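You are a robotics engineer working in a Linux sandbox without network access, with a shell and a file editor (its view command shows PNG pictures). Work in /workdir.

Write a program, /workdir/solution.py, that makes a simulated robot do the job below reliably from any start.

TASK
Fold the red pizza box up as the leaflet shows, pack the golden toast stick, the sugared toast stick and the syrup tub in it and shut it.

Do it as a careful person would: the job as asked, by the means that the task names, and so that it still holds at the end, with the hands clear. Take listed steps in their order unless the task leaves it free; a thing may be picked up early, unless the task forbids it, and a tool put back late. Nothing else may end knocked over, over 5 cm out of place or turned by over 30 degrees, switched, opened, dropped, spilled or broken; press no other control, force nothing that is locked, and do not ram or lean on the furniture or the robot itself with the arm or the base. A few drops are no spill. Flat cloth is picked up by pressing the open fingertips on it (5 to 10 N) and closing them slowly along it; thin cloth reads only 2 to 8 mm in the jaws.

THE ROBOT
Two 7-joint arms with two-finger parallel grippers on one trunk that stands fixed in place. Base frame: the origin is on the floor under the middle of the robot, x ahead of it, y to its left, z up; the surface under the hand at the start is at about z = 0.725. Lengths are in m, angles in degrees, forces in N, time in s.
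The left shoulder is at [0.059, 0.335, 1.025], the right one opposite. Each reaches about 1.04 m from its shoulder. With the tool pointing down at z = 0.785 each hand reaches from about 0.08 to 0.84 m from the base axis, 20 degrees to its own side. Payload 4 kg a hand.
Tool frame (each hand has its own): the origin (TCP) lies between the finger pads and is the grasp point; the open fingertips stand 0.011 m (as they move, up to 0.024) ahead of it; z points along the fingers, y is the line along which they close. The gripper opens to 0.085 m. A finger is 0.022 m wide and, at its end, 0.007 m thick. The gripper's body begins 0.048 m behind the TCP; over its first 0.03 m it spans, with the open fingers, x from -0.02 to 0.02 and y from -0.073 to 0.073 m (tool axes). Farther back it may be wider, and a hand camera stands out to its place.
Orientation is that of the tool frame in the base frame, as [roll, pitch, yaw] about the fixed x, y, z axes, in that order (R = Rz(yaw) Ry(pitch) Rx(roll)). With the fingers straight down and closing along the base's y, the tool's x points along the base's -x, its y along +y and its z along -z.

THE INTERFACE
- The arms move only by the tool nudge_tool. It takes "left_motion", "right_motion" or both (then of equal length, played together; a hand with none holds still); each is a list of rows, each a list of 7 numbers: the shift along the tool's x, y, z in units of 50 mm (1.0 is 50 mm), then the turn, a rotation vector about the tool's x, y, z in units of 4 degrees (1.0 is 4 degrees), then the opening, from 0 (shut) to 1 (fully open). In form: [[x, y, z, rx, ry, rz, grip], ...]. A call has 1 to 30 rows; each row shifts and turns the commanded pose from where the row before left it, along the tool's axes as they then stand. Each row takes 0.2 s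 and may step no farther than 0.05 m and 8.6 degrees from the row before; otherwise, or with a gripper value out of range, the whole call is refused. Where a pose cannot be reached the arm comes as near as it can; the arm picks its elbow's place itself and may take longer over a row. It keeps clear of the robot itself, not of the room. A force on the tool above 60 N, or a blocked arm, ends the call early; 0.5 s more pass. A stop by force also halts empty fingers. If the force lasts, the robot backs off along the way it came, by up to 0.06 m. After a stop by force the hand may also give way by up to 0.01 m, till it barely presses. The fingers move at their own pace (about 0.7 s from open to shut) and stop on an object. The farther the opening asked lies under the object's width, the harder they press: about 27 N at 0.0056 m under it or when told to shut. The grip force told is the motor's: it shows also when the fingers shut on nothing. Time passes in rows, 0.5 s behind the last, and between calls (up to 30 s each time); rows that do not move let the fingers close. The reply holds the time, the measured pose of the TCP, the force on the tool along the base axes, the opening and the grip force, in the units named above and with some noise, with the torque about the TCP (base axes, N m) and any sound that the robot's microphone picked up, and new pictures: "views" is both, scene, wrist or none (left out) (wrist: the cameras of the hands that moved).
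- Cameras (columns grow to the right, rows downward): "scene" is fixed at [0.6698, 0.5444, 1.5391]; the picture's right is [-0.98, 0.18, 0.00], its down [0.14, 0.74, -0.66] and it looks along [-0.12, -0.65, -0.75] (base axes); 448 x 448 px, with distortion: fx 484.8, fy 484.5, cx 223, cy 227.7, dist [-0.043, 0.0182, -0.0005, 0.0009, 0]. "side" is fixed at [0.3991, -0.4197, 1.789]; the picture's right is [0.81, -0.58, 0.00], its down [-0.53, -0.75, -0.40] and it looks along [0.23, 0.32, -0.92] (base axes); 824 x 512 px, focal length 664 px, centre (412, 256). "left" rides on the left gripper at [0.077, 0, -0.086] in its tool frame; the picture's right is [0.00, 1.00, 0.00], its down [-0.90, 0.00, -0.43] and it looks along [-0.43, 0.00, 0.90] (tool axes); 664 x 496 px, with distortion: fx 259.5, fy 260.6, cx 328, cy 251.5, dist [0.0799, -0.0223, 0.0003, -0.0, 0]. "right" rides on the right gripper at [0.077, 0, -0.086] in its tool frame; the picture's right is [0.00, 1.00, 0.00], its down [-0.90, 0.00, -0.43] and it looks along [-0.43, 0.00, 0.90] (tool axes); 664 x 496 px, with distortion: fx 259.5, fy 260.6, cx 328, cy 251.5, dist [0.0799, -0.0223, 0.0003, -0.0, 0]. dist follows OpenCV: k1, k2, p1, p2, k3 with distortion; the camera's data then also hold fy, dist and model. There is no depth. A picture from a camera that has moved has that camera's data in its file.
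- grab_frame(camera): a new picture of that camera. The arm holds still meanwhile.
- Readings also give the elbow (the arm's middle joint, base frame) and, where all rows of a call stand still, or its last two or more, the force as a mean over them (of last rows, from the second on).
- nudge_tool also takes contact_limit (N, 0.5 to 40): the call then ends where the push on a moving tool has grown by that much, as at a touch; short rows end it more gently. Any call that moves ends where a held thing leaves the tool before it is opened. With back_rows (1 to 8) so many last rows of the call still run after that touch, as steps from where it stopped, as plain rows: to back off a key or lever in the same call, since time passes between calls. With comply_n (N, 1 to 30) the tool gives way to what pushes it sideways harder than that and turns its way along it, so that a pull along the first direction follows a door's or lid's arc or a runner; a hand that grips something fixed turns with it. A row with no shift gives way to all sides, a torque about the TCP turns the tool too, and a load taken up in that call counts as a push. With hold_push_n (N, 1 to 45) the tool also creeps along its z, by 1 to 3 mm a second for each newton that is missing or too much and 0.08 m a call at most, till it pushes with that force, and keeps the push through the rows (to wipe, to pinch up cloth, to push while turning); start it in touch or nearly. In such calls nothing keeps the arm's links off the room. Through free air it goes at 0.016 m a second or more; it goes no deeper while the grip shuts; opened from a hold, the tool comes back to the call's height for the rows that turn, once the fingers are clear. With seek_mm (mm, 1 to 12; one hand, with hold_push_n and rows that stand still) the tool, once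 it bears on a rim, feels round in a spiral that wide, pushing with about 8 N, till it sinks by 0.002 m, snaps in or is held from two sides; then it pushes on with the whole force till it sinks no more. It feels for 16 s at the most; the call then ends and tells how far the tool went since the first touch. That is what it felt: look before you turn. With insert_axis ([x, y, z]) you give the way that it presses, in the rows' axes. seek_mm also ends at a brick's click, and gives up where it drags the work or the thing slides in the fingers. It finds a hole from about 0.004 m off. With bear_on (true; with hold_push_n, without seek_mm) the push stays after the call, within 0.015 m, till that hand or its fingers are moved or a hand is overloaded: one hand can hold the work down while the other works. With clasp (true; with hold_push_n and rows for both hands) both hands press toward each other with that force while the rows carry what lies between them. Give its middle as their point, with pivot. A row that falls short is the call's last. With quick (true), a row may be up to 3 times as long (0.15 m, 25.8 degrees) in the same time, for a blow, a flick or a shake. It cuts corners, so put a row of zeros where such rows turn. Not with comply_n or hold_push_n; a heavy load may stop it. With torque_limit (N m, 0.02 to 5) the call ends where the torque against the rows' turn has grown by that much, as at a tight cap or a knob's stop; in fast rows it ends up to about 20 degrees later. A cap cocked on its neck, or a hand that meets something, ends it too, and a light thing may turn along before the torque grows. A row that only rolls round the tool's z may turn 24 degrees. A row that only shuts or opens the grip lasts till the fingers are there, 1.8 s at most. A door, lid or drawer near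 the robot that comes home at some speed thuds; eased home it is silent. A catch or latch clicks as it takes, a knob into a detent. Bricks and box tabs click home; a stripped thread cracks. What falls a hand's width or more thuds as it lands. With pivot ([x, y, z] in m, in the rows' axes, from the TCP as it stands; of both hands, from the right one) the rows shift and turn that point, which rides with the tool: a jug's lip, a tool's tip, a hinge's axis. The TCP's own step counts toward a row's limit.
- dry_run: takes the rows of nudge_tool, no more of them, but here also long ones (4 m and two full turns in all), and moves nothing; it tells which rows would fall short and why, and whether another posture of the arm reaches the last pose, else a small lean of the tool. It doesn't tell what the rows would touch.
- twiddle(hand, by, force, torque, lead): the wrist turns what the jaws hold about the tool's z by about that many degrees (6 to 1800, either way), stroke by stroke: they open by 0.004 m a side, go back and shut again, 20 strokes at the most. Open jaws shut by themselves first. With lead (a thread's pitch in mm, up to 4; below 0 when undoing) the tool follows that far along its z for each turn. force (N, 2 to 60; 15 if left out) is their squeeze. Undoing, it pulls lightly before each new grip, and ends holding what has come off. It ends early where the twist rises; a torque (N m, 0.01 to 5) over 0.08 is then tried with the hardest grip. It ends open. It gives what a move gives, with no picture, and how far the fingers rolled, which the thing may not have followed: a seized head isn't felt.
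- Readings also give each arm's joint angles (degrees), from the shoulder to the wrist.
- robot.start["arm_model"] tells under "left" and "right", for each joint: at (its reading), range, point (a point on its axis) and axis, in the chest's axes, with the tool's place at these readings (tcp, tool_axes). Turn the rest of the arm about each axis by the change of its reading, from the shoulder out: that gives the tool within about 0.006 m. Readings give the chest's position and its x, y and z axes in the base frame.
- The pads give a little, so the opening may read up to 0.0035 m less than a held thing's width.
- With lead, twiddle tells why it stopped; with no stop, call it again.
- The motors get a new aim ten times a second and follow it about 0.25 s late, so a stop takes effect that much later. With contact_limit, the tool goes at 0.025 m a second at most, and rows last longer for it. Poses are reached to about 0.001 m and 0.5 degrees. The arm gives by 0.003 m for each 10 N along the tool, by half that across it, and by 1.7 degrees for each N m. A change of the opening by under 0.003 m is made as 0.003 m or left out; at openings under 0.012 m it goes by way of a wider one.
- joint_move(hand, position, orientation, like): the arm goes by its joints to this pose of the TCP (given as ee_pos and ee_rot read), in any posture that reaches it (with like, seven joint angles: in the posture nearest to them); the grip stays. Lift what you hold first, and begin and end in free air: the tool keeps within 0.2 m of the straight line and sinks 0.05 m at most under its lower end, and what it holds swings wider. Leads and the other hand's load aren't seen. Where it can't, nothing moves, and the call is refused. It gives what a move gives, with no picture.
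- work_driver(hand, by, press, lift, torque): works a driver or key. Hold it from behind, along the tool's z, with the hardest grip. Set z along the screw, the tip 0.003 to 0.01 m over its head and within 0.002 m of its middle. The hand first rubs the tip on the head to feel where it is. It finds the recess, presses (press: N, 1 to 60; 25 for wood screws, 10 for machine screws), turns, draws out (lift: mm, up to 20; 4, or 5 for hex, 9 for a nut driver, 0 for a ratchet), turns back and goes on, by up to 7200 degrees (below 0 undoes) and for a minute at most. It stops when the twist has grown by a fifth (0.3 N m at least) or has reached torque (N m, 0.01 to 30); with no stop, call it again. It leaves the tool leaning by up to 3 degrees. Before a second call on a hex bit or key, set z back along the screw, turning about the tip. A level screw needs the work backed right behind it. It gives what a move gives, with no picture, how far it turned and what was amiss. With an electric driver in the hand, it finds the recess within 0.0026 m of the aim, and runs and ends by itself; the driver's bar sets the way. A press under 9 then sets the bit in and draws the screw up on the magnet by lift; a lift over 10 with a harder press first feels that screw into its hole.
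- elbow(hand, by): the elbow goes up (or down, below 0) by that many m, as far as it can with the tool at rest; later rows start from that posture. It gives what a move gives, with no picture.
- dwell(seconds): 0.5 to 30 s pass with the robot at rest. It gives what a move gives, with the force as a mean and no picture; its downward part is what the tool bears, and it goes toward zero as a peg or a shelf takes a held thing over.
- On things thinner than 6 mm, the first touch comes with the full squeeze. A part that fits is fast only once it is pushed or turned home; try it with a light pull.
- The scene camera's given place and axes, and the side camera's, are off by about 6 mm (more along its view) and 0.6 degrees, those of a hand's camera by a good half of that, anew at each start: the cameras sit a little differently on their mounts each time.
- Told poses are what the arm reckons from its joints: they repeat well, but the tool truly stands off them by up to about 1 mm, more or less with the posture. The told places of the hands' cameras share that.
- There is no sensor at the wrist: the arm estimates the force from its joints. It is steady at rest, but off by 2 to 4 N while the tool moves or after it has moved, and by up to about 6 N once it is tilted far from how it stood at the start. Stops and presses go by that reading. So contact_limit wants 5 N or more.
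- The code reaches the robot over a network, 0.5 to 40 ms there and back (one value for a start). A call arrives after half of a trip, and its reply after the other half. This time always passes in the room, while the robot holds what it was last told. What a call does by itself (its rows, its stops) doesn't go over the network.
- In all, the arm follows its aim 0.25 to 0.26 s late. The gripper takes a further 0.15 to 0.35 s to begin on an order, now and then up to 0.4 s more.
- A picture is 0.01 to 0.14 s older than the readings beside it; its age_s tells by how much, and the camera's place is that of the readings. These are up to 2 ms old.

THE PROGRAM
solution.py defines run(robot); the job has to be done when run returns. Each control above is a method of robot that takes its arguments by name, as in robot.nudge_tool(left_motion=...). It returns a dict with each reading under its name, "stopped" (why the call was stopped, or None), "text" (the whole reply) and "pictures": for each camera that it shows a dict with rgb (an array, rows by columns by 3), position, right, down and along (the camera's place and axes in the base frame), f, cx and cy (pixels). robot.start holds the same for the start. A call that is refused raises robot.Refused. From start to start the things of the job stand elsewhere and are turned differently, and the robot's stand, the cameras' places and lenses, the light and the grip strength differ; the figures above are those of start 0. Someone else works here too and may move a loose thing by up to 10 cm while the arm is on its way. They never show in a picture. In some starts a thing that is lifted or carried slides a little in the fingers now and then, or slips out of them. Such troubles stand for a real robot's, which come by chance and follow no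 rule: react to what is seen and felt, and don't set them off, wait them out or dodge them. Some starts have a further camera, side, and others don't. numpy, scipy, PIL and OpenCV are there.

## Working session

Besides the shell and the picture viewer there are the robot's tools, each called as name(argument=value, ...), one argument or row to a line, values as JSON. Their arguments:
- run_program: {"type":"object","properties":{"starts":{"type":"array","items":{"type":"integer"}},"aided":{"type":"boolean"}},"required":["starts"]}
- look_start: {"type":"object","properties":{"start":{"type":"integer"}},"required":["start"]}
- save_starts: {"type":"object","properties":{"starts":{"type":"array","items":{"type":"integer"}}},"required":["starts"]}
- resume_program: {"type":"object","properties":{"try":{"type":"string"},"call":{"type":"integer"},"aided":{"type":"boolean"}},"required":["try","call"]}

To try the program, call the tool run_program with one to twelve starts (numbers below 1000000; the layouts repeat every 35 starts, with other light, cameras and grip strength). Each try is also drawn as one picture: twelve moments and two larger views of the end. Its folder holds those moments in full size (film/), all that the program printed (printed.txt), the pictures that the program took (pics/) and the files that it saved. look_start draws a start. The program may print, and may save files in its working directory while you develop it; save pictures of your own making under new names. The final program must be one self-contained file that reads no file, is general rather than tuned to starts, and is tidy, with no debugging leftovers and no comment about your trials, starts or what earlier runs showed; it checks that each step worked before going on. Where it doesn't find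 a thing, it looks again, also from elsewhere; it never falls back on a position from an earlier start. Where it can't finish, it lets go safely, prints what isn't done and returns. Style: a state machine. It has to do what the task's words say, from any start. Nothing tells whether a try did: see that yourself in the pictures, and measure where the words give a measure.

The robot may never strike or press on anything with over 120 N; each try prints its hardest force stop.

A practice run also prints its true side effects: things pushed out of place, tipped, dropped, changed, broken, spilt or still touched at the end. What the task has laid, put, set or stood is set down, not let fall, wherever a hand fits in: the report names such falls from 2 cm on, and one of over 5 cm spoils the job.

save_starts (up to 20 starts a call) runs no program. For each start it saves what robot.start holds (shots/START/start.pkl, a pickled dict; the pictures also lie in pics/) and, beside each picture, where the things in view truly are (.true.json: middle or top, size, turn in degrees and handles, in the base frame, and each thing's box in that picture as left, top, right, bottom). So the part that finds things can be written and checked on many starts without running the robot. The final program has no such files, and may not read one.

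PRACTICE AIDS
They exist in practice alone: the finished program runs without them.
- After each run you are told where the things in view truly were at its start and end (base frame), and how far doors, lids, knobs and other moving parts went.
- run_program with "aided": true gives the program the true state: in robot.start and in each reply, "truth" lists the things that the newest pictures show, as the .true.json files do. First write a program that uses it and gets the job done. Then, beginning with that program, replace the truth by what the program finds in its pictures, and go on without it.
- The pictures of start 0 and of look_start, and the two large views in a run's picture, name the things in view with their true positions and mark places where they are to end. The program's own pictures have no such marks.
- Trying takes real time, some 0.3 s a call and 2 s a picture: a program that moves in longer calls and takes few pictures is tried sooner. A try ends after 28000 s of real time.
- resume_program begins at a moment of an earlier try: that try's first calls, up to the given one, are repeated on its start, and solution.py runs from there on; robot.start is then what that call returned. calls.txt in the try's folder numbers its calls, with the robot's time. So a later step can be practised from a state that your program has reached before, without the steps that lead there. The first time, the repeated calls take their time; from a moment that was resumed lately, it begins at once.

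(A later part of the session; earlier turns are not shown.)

run_program(
  starts=[41,42,43,44,45,46,47,48],
  aided=true,
)

```text
start 41: the program ran to its end; ended at 730 s after 386 calls; force stops 0; side effects: none; picture: runs/066_start41/film.png
truly, at the start (base frame, m): red pizza box middle [0.552, -0.168, 0.726], turned 74.0 degrees; golden toast stick middle [0.611, 0.034, 0.743], turned -60.0 degrees; red pizza box inside top [0.55, -0.168, 0.728], turned 74.0 degrees; sugared toast stick middle [0.665, 0.06, 0.743], turned -69.0 degrees; syrup tub middle [0.723, 0.089, 0.747], turned -64.0 degrees; purple straw middle [0.62, 0.3, 0.8], turned 0.0 degrees; red pizza box left side middle [0.523, -0.267, 0.726], turned to -0.0 degrees (shut 90.0, open 0.0); yellow straw middle [0.67, 0.3, 0.8], turned 0.0 degrees; red pizza box left back ear middle [0.421, -0.237, 0.726], turned to 0.0 degrees (shut 90.0, open 0.0); red pizza box back wall middle [0.448, -0.139, 0.726], turned to -0.0 degrees (shut 90.0, open 0.0); red pizza box left front ear middle [0.627, -0.296, 0.726], turned to -0.0 degrees (shut 90.0, open 0.0); red pizza box front wall middle [0.655, -0.198, 0.726], turned to -0.0 degrees (shut 90.0, open 0.0); green straw middle [0.72, 0.3, 0.8], turned 0.0 degrees; red pizza box right side middle [0.58, -0.07, 0.726], turned to -0.0 degrees (shut 90.0, open 0.0); red pizza box left lid wing middle [0.322, -0.198, 0.726], turned to 0.0 degrees (shut 90.0, open 0.0); red pizza box right back ear middle [0.477, -0.041, 0.726], turned to 0.0 degrees (shut 90.0, open 0.0)
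truly, at the end (base frame, m): red pizza box middle [0.514, -0.113, 0.726], turned 179.0 degrees; golden toast stick middle [0.562, -0.116, 0.738], turned -92.0 degrees; red pizza box inside top [0.514, -0.115, 0.728], turned 179.0 degrees; sugared toast stick middle [0.519, -0.112, 0.738], turned -91.0 degrees; syrup tub middle [0.476, -0.112, 0.742], turned 25.0 degrees; red pizza box lid middle [0.513, -0.12, 0.777], turned to 92.1 degrees (shut 90.0, open 0.0); red pizza box right lid wing middle [0.444, -0.115, 0.757], turned to 96.2 degrees (shut 90.0, open 0.0); red pizza box wall top middle [0.516, -0.035, 0.778], turned to 88.6 degrees (shut 90.0, open 0.0); red pizza box right side middle [0.437, -0.111, 0.752], turned to 89.3 degrees (shut 90.0, open 0.0); red pizza box right back ear middle [0.463, -0.19, 0.752], turned to 89.5 degrees (shut 90.0, open 0.0); red pizza box lid flap middle [0.515, -0.043, 0.756], turned to 87.8 degrees (shut 90.0, open 0.0); red pizza box right front ear middle [0.468, -0.033, 0.752], turned to 89.6 degrees (shut 90.0, open 0.0); red pizza box back wall middle [0.511, -0.195, 0.752], turned to 88.2 degrees (shut 90.0, open 0.0); red pizza box inner wall middle [0.516, -0.038, 0.752], turned to 90.6 degrees (shut 90.0, open 0.0); red pizza box front wall middle [0.516, -0.031, 0.752], turned to 89.4 degrees (shut 90.0, open 0.0); red pizza box left lid wing middle [0.585, -0.118, 0.757], turned to 90.7 degrees (shut 90.0, open 0.0)
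truly, parts that move: red pizza box left side turns from 90 (shut) to 0 (open) degrees: -0 at the start, -0 to 145.3 on the way, 89.5 at the end; red pizza box left back ear turns from 90 (shut) to 0 (open) degrees: 0 at the start, -24.9 to 150.3 on the way, 89.5 at the end; red pizza box back wall turns from 90 (shut) to 0 (open) degrees: -0 at the start, -1.3 to 90.6 on the way, 88.2 at the end; red pizza box left front ear turns from 90 (shut) to 0 (open) degrees: -0 at the start, -24.9 to 152.8 on the way, 89.6 at the end; red pizza box front wall turns from 90 (shut) to 0 (open) degrees: -0 at the start, -0 to 90.6 on the way, 89.4 at the end; red pizza box right side turns from 90 (shut) to 0 (open) degrees: -0 at the start, -0 to 145.1 on the way, 89.3 at the end; red pizza box left lid wing turns from 90 (shut) to 0 (open) degrees: 0 at the start, 0 to 164.2 on the way, 90.7 at the end; red pizza box right back ear turns from 90 (shut) to 0 (open) degrees: 0 at the start, -24.6 to 159.1 on the way, 89.5 at the end
DONE None

start 42: the program ran to its end; ended at 728 s after 386 calls; force stops 0; side effects: none; picture: runs/066_start42/film.png
truly, at the start (base frame, m): red pizza box middle [0.57, -0.15, 0.726], turned 143.0 degrees; golden toast stick middle [0.547, 0.172, 0.743], turned -75.0 degrees; red pizza box inside top [0.569, -0.151, 0.728], turned 143.0 degrees; sugared toast stick middle [0.606, 0.183, 0.743], turned -84.0 degrees; syrup tub middle [0.67, 0.195, 0.747], turned -79.0 degrees; purple straw middle [0.67, 0.35, 0.8], turned 0.0 degrees; yellow straw middle [0.72, 0.35, 0.8], turned 0.0 degrees; green straw middle [0.77, 0.35, 0.8], turned 0.0 degrees; serving slate middle [0.611, 0.184, 0.729], turned -79.0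 degrees; purple straw cap middle [0.655, 0.42, 0.735], turned -90.0 degrees; straw holder middle [0.72, 0.35, 0.741], turned 0.0 degrees; green straw cap middle [0.72, 0.42, 0.735], turned -90.0 degrees; purple beaker lid middle [0.625, 0.505, 0.735], turned -90.0 degrees; red pizza box right back ear middle [0.424, -0.175, 0.726], turned to 0.0 degrees (shut 90.0, open 0.0); red pizza box right side middle [0.488, -0.089, 0.726], turned to -0.0 degrees (shut 90.0, open 0.0); red pizza box back wall middle [0.506, -0.236, 0.726], turned to -0.0 degrees (shut 90.0, open 0.0)
truly, at the end (base frame, m): red pizza box middle [0.51, -0.063, 0.726], turned 179.0 degrees; golden toast stick middle [0.561, -0.066, 0.738], turned -92.0 degrees; red pizza box inside top [0.51, -0.065, 0.728], turned 179.0 degrees; sugared toast stick middle [0.517, -0.063, 0.738], turned -91.0 degrees; syrup tub middle [0.474, -0.063, 0.742], turned 10.0 degrees; red pizza box lid middle [0.51, -0.069, 0.777], turned to 91.3 degrees (shut 90.0, open 0.0); red pizza box right lid wing middle [0.44, -0.064, 0.758], turned to 95.7 degrees (shut 90.0, open 0.0); red pizza box wall top middle [0.512, 0.015, 0.778], turned to 88.0 degrees (shut 90.0, open 0.0); red pizza box right side middle [0.434, -0.061, 0.752], turned to 89.2 degrees (shut 90.0, open 0.0); red pizza box right back ear middle [0.46, -0.14, 0.752], turned to 89.5 degrees (shut 90.0, open 0.0); red pizza box lid flap middle [0.512, 0.008, 0.756], turned to 88.6 degrees (shut 90.0, open 0.0); red pizza box back wall middle [0.509, -0.145, 0.752], turned to 88.7 degrees (shut 90.0, open 0.0); red pizza box right front ear middle [0.465, 0.016, 0.752], turned to 89.6 degrees (shut 90.0, open 0.0); red pizza box inner wall middle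 [0.512, 0.012, 0.753], turned to 91.2 degrees (shut 90.0, open 0.0); red pizza box front wall middle [0.512, 0.019, 0.752], turned to 89.4 degrees (shut 90.0, open 0.0); red pizza box left lid wing middle [0.582, -0.067, 0.758], turned to 91.4 degrees (shut 90.0, open 0.0)
truly, parts that move: red pizza box right back ear turns from 90 (shut) to 0 (open) degrees: 0 at the start, -19.7 to 161.1 on the way, 89.5 at the end; red pizza box right side turns from 90 (shut) to 0 (open) degrees: -0 at the start, -0 to 143.3 on the way, 89.2 at the end; red pizza box back wall turns from 90 (shut) to 0 (open) degrees: -0 at the start, -1.4 to 90.5 on the way, 88.7 at the end; red pizza box right lid wing turns from 90 (shut) to 0 (open) degrees: 0 at the start, 0 to 163.6 on the way, 95.7 at the end; red pizza box lid turns from 90 (shut) to 0 (open) degrees: 0 at the start, -0.7 to 91.3 on the way, 91.3 at the end; red pizza box right front ear turns from 90 (shut) to 0 (open) degrees: -0 at the start, -19.7 to 156.6 on the way, 89.6 at the end; red pizza box left back ear turns from 90 (shut) to 0 (open) degrees: 0 at the start, -16.9 to 147.4 on the way, 89.5 at the end; red pizza box left lid wing turns from 90 (shut) to 0 (open) degrees: 0 at the start, 0 to 165.7 on the way, 91.4 at the end
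DONE None

start 43: the program ran to its end; ended at 706 s after 375 calls; force stops 0; side effects: none; picture: runs/066_start43/film.png
truly, at the start (base frame, m): red pizza box middle [0.648, -0.164, 0.726], turned 168.0 degrees; golden toast stick middle [0.728, 0.124, 0.743], turned 97.0 degrees; red pizza box inside top [0.647, -0.166, 0.728], turned 168.0 degrees; sugared toast stick middle [0.668, 0.121, 0.743], turned 88.0 degrees; syrup tub middle [0.603, 0.117, 0.747], turned 93.0 degrees; purple straw middle [0.62, 0.25, 0.8], turned 0.0 degrees; red pizza box right back ear middle [0.526, -0.248, 0.726], turned to 0.0 degrees (shut 90.0, open 0.0); red pizza box back wall middle [0.626, -0.269, 0.726], turned to -0.0 degrees (shut 90.0, open 0.0); red pizza box right lid wing middle [0.515, -0.354, 0.726], turned to 0.0 degrees (shut 90.0, open 0.0); red pizza box lid middle [0.606, -0.369, 0.726], turned to 0.0 degrees (shut 90.0, open 0.0); yellow straw middle [0.67, 0.25, 0.8], turned 0.0 degrees; red pizza box right side middle [0.548, -0.144, 0.726], turned to -0.0 degrees (shut 90.0, open 0.0); red pizza box left back ear middle [0.726, -0.289, 0.726], turned to 0.0 degrees (shut 90.0, open 0.0); red pizza box left lid wing middle [0.695, -0.391, 0.726], turned to 0.0 degrees (shut 90.0, open 0.0); green straw middle [0.72, 0.25, 0.8], turned 0.0 degrees; red pizza box lid flap middle [0.586, -0.464, 0.726], turned to 0.0 degrees (shut 90.0, open 0.0)
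truly, at the end (base frame, m): red pizza box middle [0.513, -0.062, 0.726], turned 180.0 degrees; golden toast stick middle [0.561, -0.065, 0.738], turned 89.0 degrees; red pizza box inside top [0.513, -0.064, 0.728], turned 180.0 degrees; sugared toast stick middle [0.518, -0.062, 0.738], turned 90.0 degrees; syrup tub middle [0.474, -0.062, 0.742], turned -177.0 degrees; red pizza box lid middle [0.513, -0.069, 0.778], turned to 92.3 degrees (shut 90.0, open 0.0); red pizza box right lid wing middle [0.443, -0.065, 0.758], turned to 96.3 degrees (shut 90.0, open 0.0); red pizza box wall top middle [0.514, 0.016, 0.778], turned to 89.2 degrees (shut 90.0, open 0.0); red pizza box right side middle [0.436, -0.062, 0.752], turned to 89.2 degrees (shut 90.0, open 0.0); red pizza box right back ear middle [0.464, -0.14, 0.752], turned to 89.4 degrees (shut 90.0, open 0.0); red pizza box lid flap middle [0.514, 0.008, 0.757], turned to 87.3 degrees (shut 90.0, open 0.0); red pizza box right front ear middle [0.466, 0.017, 0.752], turned to 89.6 degrees (shut 90.0, open 0.0); red pizza box back wall middle [0.513, -0.145, 0.752], turned to 87.6 degrees (shut 90.0, open 0.0); purple straw middle [0.62, 0.25, 0.8], turned 0.0 degrees; red pizza box inner wall middle [0.514, 0.013, 0.752], turned to 90.0 degrees (shut 90.0, open 0.0); red pizza box front wall middle [0.514, 0.02, 0.752], turned to 89.4 degrees (shut 90.0, open 0.0)
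truly, parts that move: red pizza box right back ear turns from 90 (shut) to 0 (open) degrees: 0 at the start, -23.5 to 158.4 on the way, 89.4 at the end; red pizza box back wall turns from 90 (shut) to 0 (open) degrees: -0 at the start, -1.5 to 90.5 on the way, 87.6 at the end; red pizza box right lid wing turns from 90 (shut) to 0 (open) degrees: 0 at the start, 0 to 164.7 on the way, 96.3 at the end; red pizza box lid turns from 90 (shut) to 0 (open) degrees: 0 at the start, -0.5 to 92.3 on the way, 92.3 at the end; red pizza box right side turns from 90 (shut) to 0 (open) degrees: -0 at the start, -0 to 144.7 on the way, 89.2 at the end; red pizza box left back ear turns from 90 (shut) to 0 (open) degrees: 0 at the start, -12.7 to 152.8 on the way, 89.4 at the end; red pizza box left lid wing turns from 90 (shut) to 0 (open) degrees: 0 at the start, 0 to 164 on the way, 90.3 at the end; red pizza box lid flap turns from 90 (shut) to 0 (open) degrees: 0 at the start, 0 to 104.3 on the way, 87.3 at the end
DONE None

start 44: the program ran to its end; ended at 742 s after 385 calls; force stops 0; side effects: none; picture: runs/066_start44/film.png
truly, at the start (base frame, m): red pizza box middle [0.613, -0.118, 0.726], turned -157.0 degrees; golden toast stick middle [0.742, 0.112, 0.743], turned 75.0 degrees; red pizza box inside top [0.614, -0.12, 0.728], turned -157.0 degrees; sugared toast stick middle [0.685, 0.132, 0.743], turned 66.0 degrees; syrup tub middle [0.624, 0.154, 0.747], turned 71.0 degrees; red pizza box right side middle [0.519, -0.158, 0.726], turned to -0.0 degrees (shut 90.0, open 0.0); red pizza box right back ear middle [0.561, -0.256, 0.726], turned to 0.0 degrees (shut 90.0, open 0.0); purple straw middle [0.67, 0.3, 0.8], turned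 0.0 degrees; red pizza box right front ear middle [0.477, -0.059, 0.726], turned to -0.0 degrees (shut 90.0, open 0.0); red pizza box back wall middle [0.655, -0.217, 0.726], turned to -0.0 degrees (shut 90.0, open 0.0); red pizza box front wall middle [0.571, -0.02, 0.726], turned to -0.0 degrees (shut 90.0, open 0.0); red pizza box inner wall middle [0.549, 0.033, 0.726], turned to 0.0 degrees (shut 90.0, open 0.0); yellow straw middle [0.72, 0.3, 0.8], turned 0.0 degrees; red pizza box right lid wing middle [0.611, -0.35, 0.726], turned to 0.0 degrees (shut 90.0, open 0.0); serving slate middle [0.68, 0.134, 0.729], turned 71.0 degrees; red pizza box wall top middle [0.56, 0.007, 0.726], turned to -0.0 degrees (shut 90.0, open 0.0)
truly, at the end (base frame, m): red pizza box middle [0.512, -0.063, 0.726], turned 179.0 degrees; golden toast stick middle [0.561, -0.067, 0.738], turned 88.0 degrees; red pizza box inside top [0.512, -0.065, 0.728], turned 179.0 degrees; sugared toast stick middle [0.518, -0.063, 0.738], turned 89.0 degrees; syrup tub middle [0.473, -0.064, 0.742], turned 160.0 degrees; red pizza box lid middle [0.512, -0.07, 0.778], turned to 91.2 degrees (shut 90.0, open 0.0); red pizza box right lid wing middle [0.442, -0.065, 0.759], turned to 97.2 degrees (shut 90.0, open 0.0); red pizza box wall top middle [0.513, 0.015, 0.778], turned to 88.1 degrees (shut 90.0, open 0.0); red pizza box right side middle [0.435, -0.062, 0.752], turned to 89.2 degrees (shut 90.0, open 0.0); red pizza box right back ear middle [0.462, -0.141, 0.752], turned to 89.5 degrees (shut 90.0, open 0.0); red pizza box lid flap middle [0.513, 0.007, 0.758], turned to 88.5 degrees (shut 90.0, open 0.0); red pizza box back wall middle [0.51, -0.146, 0.752], turned to 88.3 degrees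 (shut 90.0, open 0.0); red pizza box right front ear middle [0.466, 0.016, 0.752], turned to 89.6 degrees (shut 90.0, open 0.0); red pizza box inner wall middle [0.513, 0.012, 0.753], turned to 91.1 degrees (shut 90.0, open 0.0); red pizza box front wall middle [0.513, 0.019, 0.752], turned to 89.4 degrees (shut 90.0, open 0.0); red pizza box left lid wing middle [0.583, -0.068, 0.758], turned to 90.8 degrees (shut 90.0, open 0.0)
truly, parts that move: red pizza box right side turns from 90 (shut) to 0 (open) degrees: -0 at the start, -0 to 143.1 on the way, 89.2 at the end; red pizza box right back ear turns from 90 (shut) to 0 (open) degrees: 0 at the start, -19.1 to 161.3 on the way, 89.5 at the end; red pizza box right front ear turns from 90 (shut) to 0 (open) degrees: -0 at the start, -19.2 to 156.2 on the way, 89.6 at the end; red pizza box back wall turns from 90 (shut) to 0 (open) degrees: -0 at the start, -1.5 to 90.6 on the way, 88.3 at the end; red pizza box front wall turns from 90 (shut) to 0 (open) degrees: -0 at the start, -0 to 90.7 on the way, 89.4 at the end; red pizza box inner wall turns from 90 (shut) to 0 (open) degrees: 0 at the start, 0 to 122.2 on the way, 91.1 at the end; red pizza box right lid wing turns from 90 (shut) to 0 (open) degrees: 0 at the start, 0 to 165.8 on the way, 97.2 at the end; red pizza box wall top turns from 90 (shut) to 0 (open) degrees: -0 at the start, -0 to 90 on the way, 88.1 at the end
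DONE None

start 45: the program ran to its end; ended at 727 s after 391 calls; force stops 0; side effects: none; picture: runs/066_start45/film.png
truly, at the start (base frame, m): red pizza box middle [0.588, -0.243, 0.726], turned -162.0 degrees; golden toast stick middle [0.608, 0.126, 0.743], turned 100.0 degrees; red pizza box inside top [0.589, -0.245, 0.728], turned -162.0 degrees; sugared toast stick middle [0.549, 0.119, 0.743], turned 91.0 degrees; syrup tub middle [0.484, 0.112, 0.747], turned 96.0 degrees; red pizza box right side middle [0.491, -0.275, 0.726], turned to -0.0 degrees (shut 90.0, open 0.0); red pizza box back wall middle [0.621, -0.345, 0.726], turned to -0.0 degrees (shut 90.0, open 0.0); red pizza box right back ear middle [0.524, -0.376, 0.726], turned to 0.0 degrees (shut 90.0, open 0.0); red pizza box front wall middle [0.555, -0.141, 0.726], turned to -0.0 degrees (shut 90.0, open 0.0); red pizza box right front ear middle [0.458, -0.172, 0.726], turned to -0.0 degrees (shut 90.0, open 0.0); red pizza box left side middle [0.686, -0.212, 0.726], turned to -0.0 degrees (shut 90.0, open 0.0); red pizza box wall top middle [0.546, -0.114, 0.726], turned to -0.0 degrees (shut 90.0, open 0.0); red pizza box left back ear middle [0.718, -0.313, 0.726], turned to 0.0 degrees (shut 90.0, open 0.0); red pizza box inner wall middle [0.538, -0.086, 0.726], turned to 0.0 degrees (shut 90.0, open 0.0); red pizza box left front ear middle [0.652, -0.109, 0.726], turned to -0.0 degrees (shut 90.0, open 0.0); red pizza box lid middle [0.653, -0.442, 0.726], turned to 0.0 degrees (shut 90.0, open 0.0)
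truly, at the end (base frame, m): red pizza box middle [0.511, -0.075, 0.726], turned 179.0 degrees; golden toast stick middle [0.559, -0.079, 0.738], turned 88.0 degrees; red pizza box inside top [0.511, -0.077, 0.728], turned 179.0 degrees; sugared toast stick middle [0.515, -0.074, 0.738], turned 89.0 degrees; syrup tub middle [0.473, -0.075, 0.742], turned -175.0 degrees; purple straw middle [0.57, 0.25, 0.8], turned 0.0 degrees; red pizza box lid middle [0.511, -0.082, 0.777], turned to 92.4 degrees (shut 90.0, open 0.0); red pizza box right lid wing middle [0.441, -0.077, 0.757], turned to 96.6 degrees (shut 90.0, open 0.0); red pizza box wall top middle [0.512, 0.004, 0.778], turned to 90.1 degrees (shut 90.0, open 0.0); red pizza box right side middle [0.434, -0.073, 0.752], turned to 89.3 degrees (shut 90.0, open 0.0); red pizza box right back ear middle [0.461, -0.152, 0.752], turned to 89.5 degrees (shut 90.0, open 0.0); red pizza box back wall middle [0.509, -0.157, 0.752], turned to 88.0 degrees (shut 90.0, open 0.0); red pizza box lid flap middle [0.512, -0.005, 0.756], turned to 87.4 degrees (shut 90.0, open 0.0); yellow straw middle [0.62, 0.25, 0.8], turned 0.0 degrees; red pizza box right front ear middle [0.465, 0.004, 0.752], turned to 89.6 degrees (shut 90.0, open 0.0); red pizza box inner wall middle [0.512, 0.0, 0.752], turned to 89.1 degrees (shut 90.0, open 0.0)
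truly, parts that move: red pizza box right side turns from 90 (shut) to 0 (open) degrees: -0 at the start, -0 to 145.4 on the way, 89.3 at the end; red pizza box back wall turns from 90 (shut) to 0 (open) degrees: -0 at the start, -1.5 to 90.6 on the way, 88 at the end; red pizza box right back ear turns from 90 (shut) to 0 (open) degrees: 0 at the start, -25.5 to 163.7 on the way, 89.5 at the end; red pizza box front wall turns from 90 (shut) to 0 (open) degrees: -0 at the start, -0 to 90.6 on the way, 89.4 at the end; red pizza box right front ear turns from 90 (shut) to 0 (open) degrees: -0 at the start, -25.6 to 153.3 on the way, 89.6 at the end; red pizza box left side turns from 90 (shut) to 0 (open) degrees: -0 at the start, -0 to 141.7 on the way, 89.3 at the end; red pizza box wall top turns from 90 (shut) to 0 (open) degrees: -0 at the start, -0 to 92.1 on the way, 90.1 at the end; red pizza box left back ear turns from 90 (shut) to 0 (open) degrees: 0 at the start, -14.8 to 148.2 on the way, 89.5 at the end
DONE None

start 46: the program ran to its end; ended at 729 s after 388 calls; force stops 0; side effects: none; picture: runs/066_start46/film.png
truly, at the start (base frame, m): red pizza box middle [0.562, -0.142, 0.726], turned 174.0 degrees; golden toast stick middle [0.657, 0.131, 0.743], turned 85.0 degrees; red pizza box inside top [0.562, -0.144, 0.728], turned 174.0 degrees; sugared toast stick middle [0.598, 0.14, 0.743], turned 76.0 degrees; syrup tub middle [0.533, 0.15, 0.747], turned 81.0 degrees; red pizza box right back ear middle [0.449, -0.237, 0.726], turned to 0.0 degrees (shut 90.0, open 0.0); red pizza box back wall middle [0.55, -0.249, 0.726], turned to -0.0 degrees (shut 90.0, open 0.0); purple straw middle [0.62, 0.35, 0.8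], turned 0.0 degrees; red pizza box right lid wing middle [0.448, -0.343, 0.726], turned to 0.0 degrees (shut 90.0, open 0.0); red pizza box lid middle [0.539, -0.35, 0.726], turned to 0.0 degrees (shut 90.0, open 0.0); red pizza box right side middle [0.46, -0.131, 0.726], turned to -0.0 degrees (shut 90.0, open 0.0); yellow straw middle [0.67, 0.35, 0.8], turned 0.0 degrees; red pizza box left back ear middle [0.652, -0.259, 0.726], turned to 0.0 degrees (shut 90.0, open 0.0); red pizza box left lid wing middle [0.63, -0.363, 0.726], turned to 0.0 degrees (shut 90.0, open 0.0); red pizza box lid flap middle [0.529, -0.447, 0.726], turned to 0.0 degrees (shut 90.0, open 0.0); red pizza box left side middle [0.663, -0.153, 0.726], turned to -0.0 degrees (shut 90.0, open 0.0)
truly, at the end (base frame, m): red pizza box middle [0.514, -0.064, 0.726], turned 179.0 degrees; golden toast stick middle [0.562, -0.068, 0.738], turned 87.0 degrees; red pizza box inside top [0.514, -0.065, 0.728], turned 179.0 degrees; sugared toast stick middle [0.519, -0.063, 0.738], turned 88.0 degrees; syrup tub middle [0.477, -0.063, 0.742], turned 170.0 degrees; red pizza box lid middle [0.513, -0.071, 0.776], turned to 93.0 degrees (shut 90.0, open 0.0); red pizza box right lid wing middle [0.444, -0.066, 0.757], turned to 96.8 degrees (shut 90.0, open 0.0); red pizza box wall top middle [0.516, 0.015, 0.778], turned to 89.0 degrees (shut 90.0, open 0.0); red pizza box right side middle [0.437, -0.062, 0.752], turned to 89.4 degrees (shut 90.0, open 0.0); red pizza box right back ear middle [0.463, -0.141, 0.752], turned to 89.7 degrees (shut 90.0, open 0.0); red pizza box lid flap middle [0.516, 0.007, 0.754], turned to 86.8 degrees (shut 90.0, open 0.0); red pizza box right front ear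 middle [0.468, 0.016, 0.752], turned to 89.6 degrees (shut 90.0, open 0.0); red pizza box back wall middle [0.512, -0.146, 0.752], turned to 87.8 degrees (shut 90.0, open 0.0); red pizza box inner wall middle [0.516, 0.011, 0.752], turned to 90.2 degrees (shut 90.0, open 0.0); red pizza box front wall middle [0.516, 0.018, 0.752], turned to 89.4 degrees (shut 90.0, open 0.0); red pizza box left lid wing middle [0.585, -0.069, 0.757], turned to 90.7 degrees (shut 90.0, open 0.0)
truly, parts that move: red pizza box right back ear turns from 90 (shut) to 0 (open) degrees: 0 at the start, -25.4 to 157.5 on the way, 89.7 at the end; red pizza box back wall turns from 90 (shut) to 0 (open) degrees: -0 at the start, -1.5 to 90.5 on the way, 87.8 at the end; red pizza box right lid wing turns from 90 (shut) to 0 (open) degrees: 0 at the start, 0 to 165.3 on the way, 96.8 at the end; red pizza box lid turns from 90 (shut) to 0 (open) degrees: 0 at the start, -0.6 to 93 on the way, 93 at the end; red pizza box right side turns from 90 (shut) to 0 (open) degrees: -0 at the start, -0 to 145.4 on the way, 89.4 at the end; red pizza box left back ear turns from 90 (shut) to 0 (open) degrees: 0 at the start, -14.1 to 151.5 on the way, 89.4 at the end; red pizza box left lid wing turns from 90 (shut) to 0 (open) degrees: 0 at the start, 0 to 164 on the way, 90.7 at the end; red pizza box lid flap turns from 90 (shut) to 0 (open) degrees: 0 at the start, 0 to 103.7 on the way, 86.8 at the end
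DONE None

start 47: the program ran to its end; ended at 718 s after 388 calls; force stops 0; side effects: none; picture: runs/066_start47/film.png
truly, at the start (base frame, m): red pizza box middle [0.618, -0.196, 0.726], turned 155.0 degrees; golden toast stick middle [0.516, 0.18, 0.743], turned -118.0 degrees; red pizza box inside top [0.617, -0.197, 0.728], turned 155.0 degrees; sugared toast stick middle [0.567, 0.147, 0.743], turned -127.0 degrees; syrup tub middle [0.622, 0.113, 0.747], turned -122.0 degrees; red pizza box right side middle [0.525, -0.153, 0.726], turned to -0.0 degrees (shut 90.0, open 0.0); red pizza box right back ear middle [0.481, -0.25, 0.726], turned to 0.0 degrees (shut 90.0, open 0.0); red pizza box back wall middle [0.573, -0.293, 0.726], turned to -0.0 degrees (shut 90.0, open 0.0); red pizza box right front ear middle [0.57, -0.055, 0.726], turned to -0.0 degrees (shut 90.0, open 0.0); red pizza box front wall middle [0.662, -0.098, 0.726], turned to -0.0 degrees (shut 90.0, open 0.0); red pizza box left side middle [0.711, -0.238, 0.726], turned to -0.0 degrees (shut 90.0, open 0.0); red pizza box left back ear middle [0.666, -0.335, 0.726], turned to 0.0 degrees (shut 90.0, open 0.0); red pizza box right lid wing middle [0.446, -0.351, 0.726], turned to 0.0 degrees (shut 90.0, open 0.0); red pizza box lid middle [0.531, -0.386, 0.726], turned to 0.0 degrees (shut 90.0, open 0.0); red pizza box wall top middle [0.674, -0.072, 0.726], turned to -0.0 degrees (shut 90.0, open 0.0); red pizza box inner wall middle [0.686, -0.046, 0.726], turned to 0.0 degrees (shut 90.0, open 0.0)
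truly, at the end (base frame, m): red pizza box middle [0.511, -0.065, 0.726], turned 179.0 degrees; golden toast stick middle [0.558, -0.067, 0.738], turned -93.0 degrees; red pizza box inside top [0.511, -0.067, 0.728], turned 179.0 degrees; sugared toast stick middle [0.515, -0.063, 0.738], turned -91.0 degrees; syrup tub middle [0.472, -0.065, 0.742], turned -34.0 degrees; red pizza box lid middle [0.511, -0.072, 0.778], turned to 92.0 degrees (shut 90.0, open 0.0); red pizza box right lid wing middle [0.442, -0.068, 0.759], turned to 97.7 degrees (shut 90.0, open 0.0); red pizza box wall top middle [0.513, 0.013, 0.778], turned to 88.7 degrees (shut 90.0, open 0.0); red pizza box right side middle [0.435, -0.064, 0.752], turned to 89.2 degrees (shut 90.0, open 0.0); red pizza box right back ear middle [0.462, -0.143, 0.752], turned to 89.5 degrees (shut 90.0, open 0.0); red pizza box lid flap middle [0.513, 0.005, 0.758], turned to 87.6 degrees (shut 90.0, open 0.0); red pizza box right front ear middle [0.465, 0.014, 0.752], turned to 89.6 degrees (shut 90.0, open 0.0); red pizza box back wall middle [0.51, -0.148, 0.752], turned to 87.5 degrees (shut 90.0, open 0.0); red pizza box inner wall middle [0.513, 0.009, 0.752], turned to 90.5 degrees (shut 90.0, open 0.0); red pizza box front wall middle [0.513, 0.017, 0.752], turned to 89.4 degrees (shut 90.0, open 0.0); red pizza box left lid wing middle [0.583, -0.07, 0.759], turned to 91.1 degrees (shut 90.0, open 0.0)
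truly, parts that move: red pizza box right side turns from 90 (shut) to 0 (open) degrees: -0 at the start, -0 to 145.2 on the way, 89.2 at the end; red pizza box right back ear turns from 90 (shut) to 0 (open) degrees: 0 at the start, -24.7 to 159.5 on the way, 89.5 at the end; red pizza box back wall turns from 90 (shut) to 0 (open) degrees: -0 at the start, -1.4 to 90.5 on the way, 87.5 at the end; red pizza box right front ear turns from 90 (shut) to 0 (open) degrees: -0 at the start, -24.8 to 154.3 on the way, 89.6 at the end; red pizza box front wall turns from 90 (shut) to 0 (open) degrees: -0 at the start, -0 to 90.6 on the way, 89.4 at the end; red pizza box left side turns from 90 (shut) to 0 (open) degrees: -0 at the start, -0 to 141.6 on the way, 89.2 at the end; red pizza box left back ear turns from 90 (shut) to 0 (open) degrees: 0 at the start, -14.4 to 151.2 on the way, 89.4 at the end; red pizza box right lid wing turns from 90 (shut) to 0 (open) degrees: 0 at the start, 0 to 167 on the way, 97.7 at the end
DONE None

start 48: the program ran to its end; ended at 698 s after 376 calls; force stops 0; side effects: none; picture: runs/066_start48/film.png
truly, at the start (base frame, m): red pizza box middle [0.665, -0.09, 0.726], turned 177.0 degrees; golden toast stick middle [0.561, 0.198, 0.743], turned -68.0 degrees; red pizza box inside top [0.665, -0.092, 0.728], turned 177.0 degrees; sugared toast stick middle [0.618, 0.217, 0.743], turned -77.0 degrees; syrup tub middle [0.68, 0.237, 0.747], turned -72.0 degrees; purple straw middle [0.67, 0.35, 0.8], turned 0.0 degrees; serving slate middle [0.623, 0.218, 0.729], turned -72.0 degrees; yellow straw middle [0.72, 0.35, 0.8], turned 0.0 degrees; red pizza box right back ear middle [0.558, -0.192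, 0.726], turned to 0.0 degrees (shut 90.0, open 0.0); red pizza box right side middle [0.563, -0.086, 0.726], turned to -0.0 degrees (shut 90.0, open 0.0); green straw middle [0.77, 0.35, 0.8], turned 0.0 degrees; purple straw cap middle [0.655, 0.42, 0.735], turned -90.0 degrees; red pizza box right front ear middle [0.568, 0.022, 0.726], turned to -0.0 degrees (shut 90.0, open 0.0); straw holder middle [0.72, 0.35, 0.741], turned 0.0 degrees; red pizza box inner wall middle [0.672, 0.074, 0.726], turned to 0.0 degrees (shut 90.0, open 0.0); red pizza box right lid wing middle [0.564, -0.298, 0.726], turned to 0.0 degrees (shut 90.0, open 0.0)
truly, at the end (base frame, m): red pizza box middle [0.512, -0.063, 0.726], turned 178.0 degrees; golden toast stick middle [0.56, -0.068, 0.738], turned -93.0 degrees; red pizza box inside top [0.512, -0.065, 0.728], turned 178.0 degrees; sugared toast stick middle [0.517, -0.063, 0.738], turned -92.0 degrees; syrup tub middle [0.472, -0.063, 0.742], turned 16.0 degrees; red pizza box lid middle [0.511, -0.07, 0.777], turned to 92.1 degrees (shut 90.0, open 0.0); red pizza box right lid wing middle [0.442, -0.065, 0.758], turned to 95.9 degrees (shut 90.0, open 0.0); red pizza box wall top middle [0.514, 0.015, 0.778], turned to 89.0 degrees (shut 90.0, open 0.0); red pizza box right side middle [0.435, -0.061, 0.752], turned to 89.2 degrees (shut 90.0, open 0.0); red pizza box right back ear middle [0.461, -0.14, 0.752], turned to 89.4 degrees (shut 90.0, open 0.0); red pizza box lid flap middle [0.514, 0.007, 0.756], turned to 87.6 degrees (shut 90.0, open 0.0); red pizza box right front ear middle [0.466, 0.016, 0.752], turned to 89.6 degrees (shut 90.0, open 0.0); red pizza box back wall middle [0.509, -0.146, 0.752], turned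 to 87.9 degrees (shut 90.0, open 0.0); red pizza box inner wall middle [0.514, 0.011, 0.752], turned to 90.2 degrees (shut 90.0, open 0.0); red pizza box front wall middle [0.514, 0.018, 0.752], turned to 89.4 degrees (shut 90.0, open 0.0); red pizza box left lid wing middle [0.583, -0.069, 0.758], turned to 91.0 degrees (shut 90.0, open 0.0)
truly, parts that move: red pizza box right back ear turns from 90 (shut) to 0 (open) degrees: 0 at the start, -18 to 161.6 on the way, 89.4 at the end; red pizza box right side turns from 90 (shut) to 0 (open) degrees: -0 at the start, -0 to 142.7 on the way, 89.2 at the end; red pizza box right front ear turns from 90 (shut) to 0 (open) degrees: -0 at the start, -18 to 155 on the way, 89.6 at the end; red pizza box inner wall turns from 90 (shut) to 0 (open) degrees: 0 at the start, 0 to 123.4 on the way, 90.2 at the end; red pizza box right lid wing turns from 90 (shut) to 0 (open) degrees: 0 at the start, 0 to 164.1 on the way, 95.9 at the end; red pizza box back wall turns from 90 (shut) to 0 (open) degrees: -0 at the start, -1.4 to 90.5 on the way, 87.9 at the end; red pizza box lid turns from 90 (shut) to 0 (open) degrees: 0 at the start, -0.5 to 92.1 on the way, 92.1 at the end; red pizza box lid flap turns from 90 (shut) to 0 (open) degrees: 0 at the start, 0 to 104.2 on the way, 87.6 at the end
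DONE None
```

```bash
cd /workdir; dev/s 066 | grep -v CAL
```

```text
--- 066_start41
 surve@0 calib@9
 sides@26 sides@61 sides@97 ears@102 ears@118 ears@137 front@141 front@163 tray@188 lid@193 lid@228 lid@252 lid@277 back@282 back@297 pack@302 pack@322 pack@343 pack@363 shut@363 lid@378 shut@382
     SEE 386 right ok (214, 0) at 515 -116 178.4 err 0.6 -2.9 -0.6 BW=91(88) L=88(92) LF=69(88) 2.1s
     DONE None
--- 066_start42
 surve@0 calib@9
 sides@26 sides@61 sides@97 ears@102 ears@118 ears@137 front@141 front@163 tray@187 lid@192 lid@226 lid@251 lid@276 back@281 back@296 pack@301 pack@321 pack@343 pack@363 shut@363 lid@378 shut@382
     DONE None
--- 066_start43
 surve@0 calib@9
 sides@26 sides@62 sides@86 ears@91 ears@107 ears@126 front@130 front@152 tray@177 lid@182 lid@216 lid@241 lid@266 back@271 back@286 pack@291 pack@311 pack@332 pack@352 shut@352 lid@367 shut@371
     DONE None
--- 066_start44
 surve@0 calib@9
 sides@26 sides@60 sides@95 ears@100 ears@116 ears@135 front@139 front@161 tray@186 lid@191 lid@226 lid@250 lid@275 back@280 back@294 pack@299 pack@321 pack@342 pack@362 shut@362 lid@377 shut@381
     DONE None
--- 066_start45
 surve@0 calib@9
 sides@26 sides@63 sides@98 ears@103 ears@119 ears@138 front@142 front@165 tray@189 lid@194 lid@228 lid@253 lid@278 back@283 back@298 pack@303 pack@325 pack@348 pack@368 shut@368 lid@383 shut@387
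     DONE None
--- 066_start46
 surve@0 calib@9
 sides@26 sides@62 sides@97 ears@102 ears@118 ears@137 front@141
     SEE 161 left ok (163, 1) at 514 -148 181.7 err 0.4 -0.5 -0.3 FW=1(1) IW=9(22) 1.6s
 front@164 tray@188 lid@193 lid@228 lid@253 lid@279 back@284 back@299 pack@304 pack@324 pack@345 pack@365 shut@365 lid@380 shut@384
     SEE 388 right ok (248, 0) at 515 -65 178.6 err 1.0 -1.2 -0.4 BW=89(88) L=91(93) LF=65(87) 2.0s
     DONE None
--- 066_start47
 surve@0 calib@9
 sides@26 sides@62 sides@97 ears@102 ears@118 ears@138 front@142 front@165 tray@190 lid@195 lid@229 lid@254 lid@279 back@284 back@299 pack@304 pack@324 pack@345 pack@365 shut@365 lid@380 shut@384
     DONE None
--- 066_start48
 surve@0 calib@9
 sides@26 sides@61 sides@86 ears@91 ears@107 ears@126 front@130 front@152 tray@177 lid@182 lid@217 lid@241 lid@267 back@272
     ARM 286 159 [159, 191, 199] [ 303. 128. 1303.1] [ 401.2 30.1 1020.4] [ 329. -109.8 1262. ] [ 583.8 40.2 1153.4]
 back@287 pack@292 pack@312 pack@333 pack@353 shut@353 lid@368 shut@372
     DONE None
```

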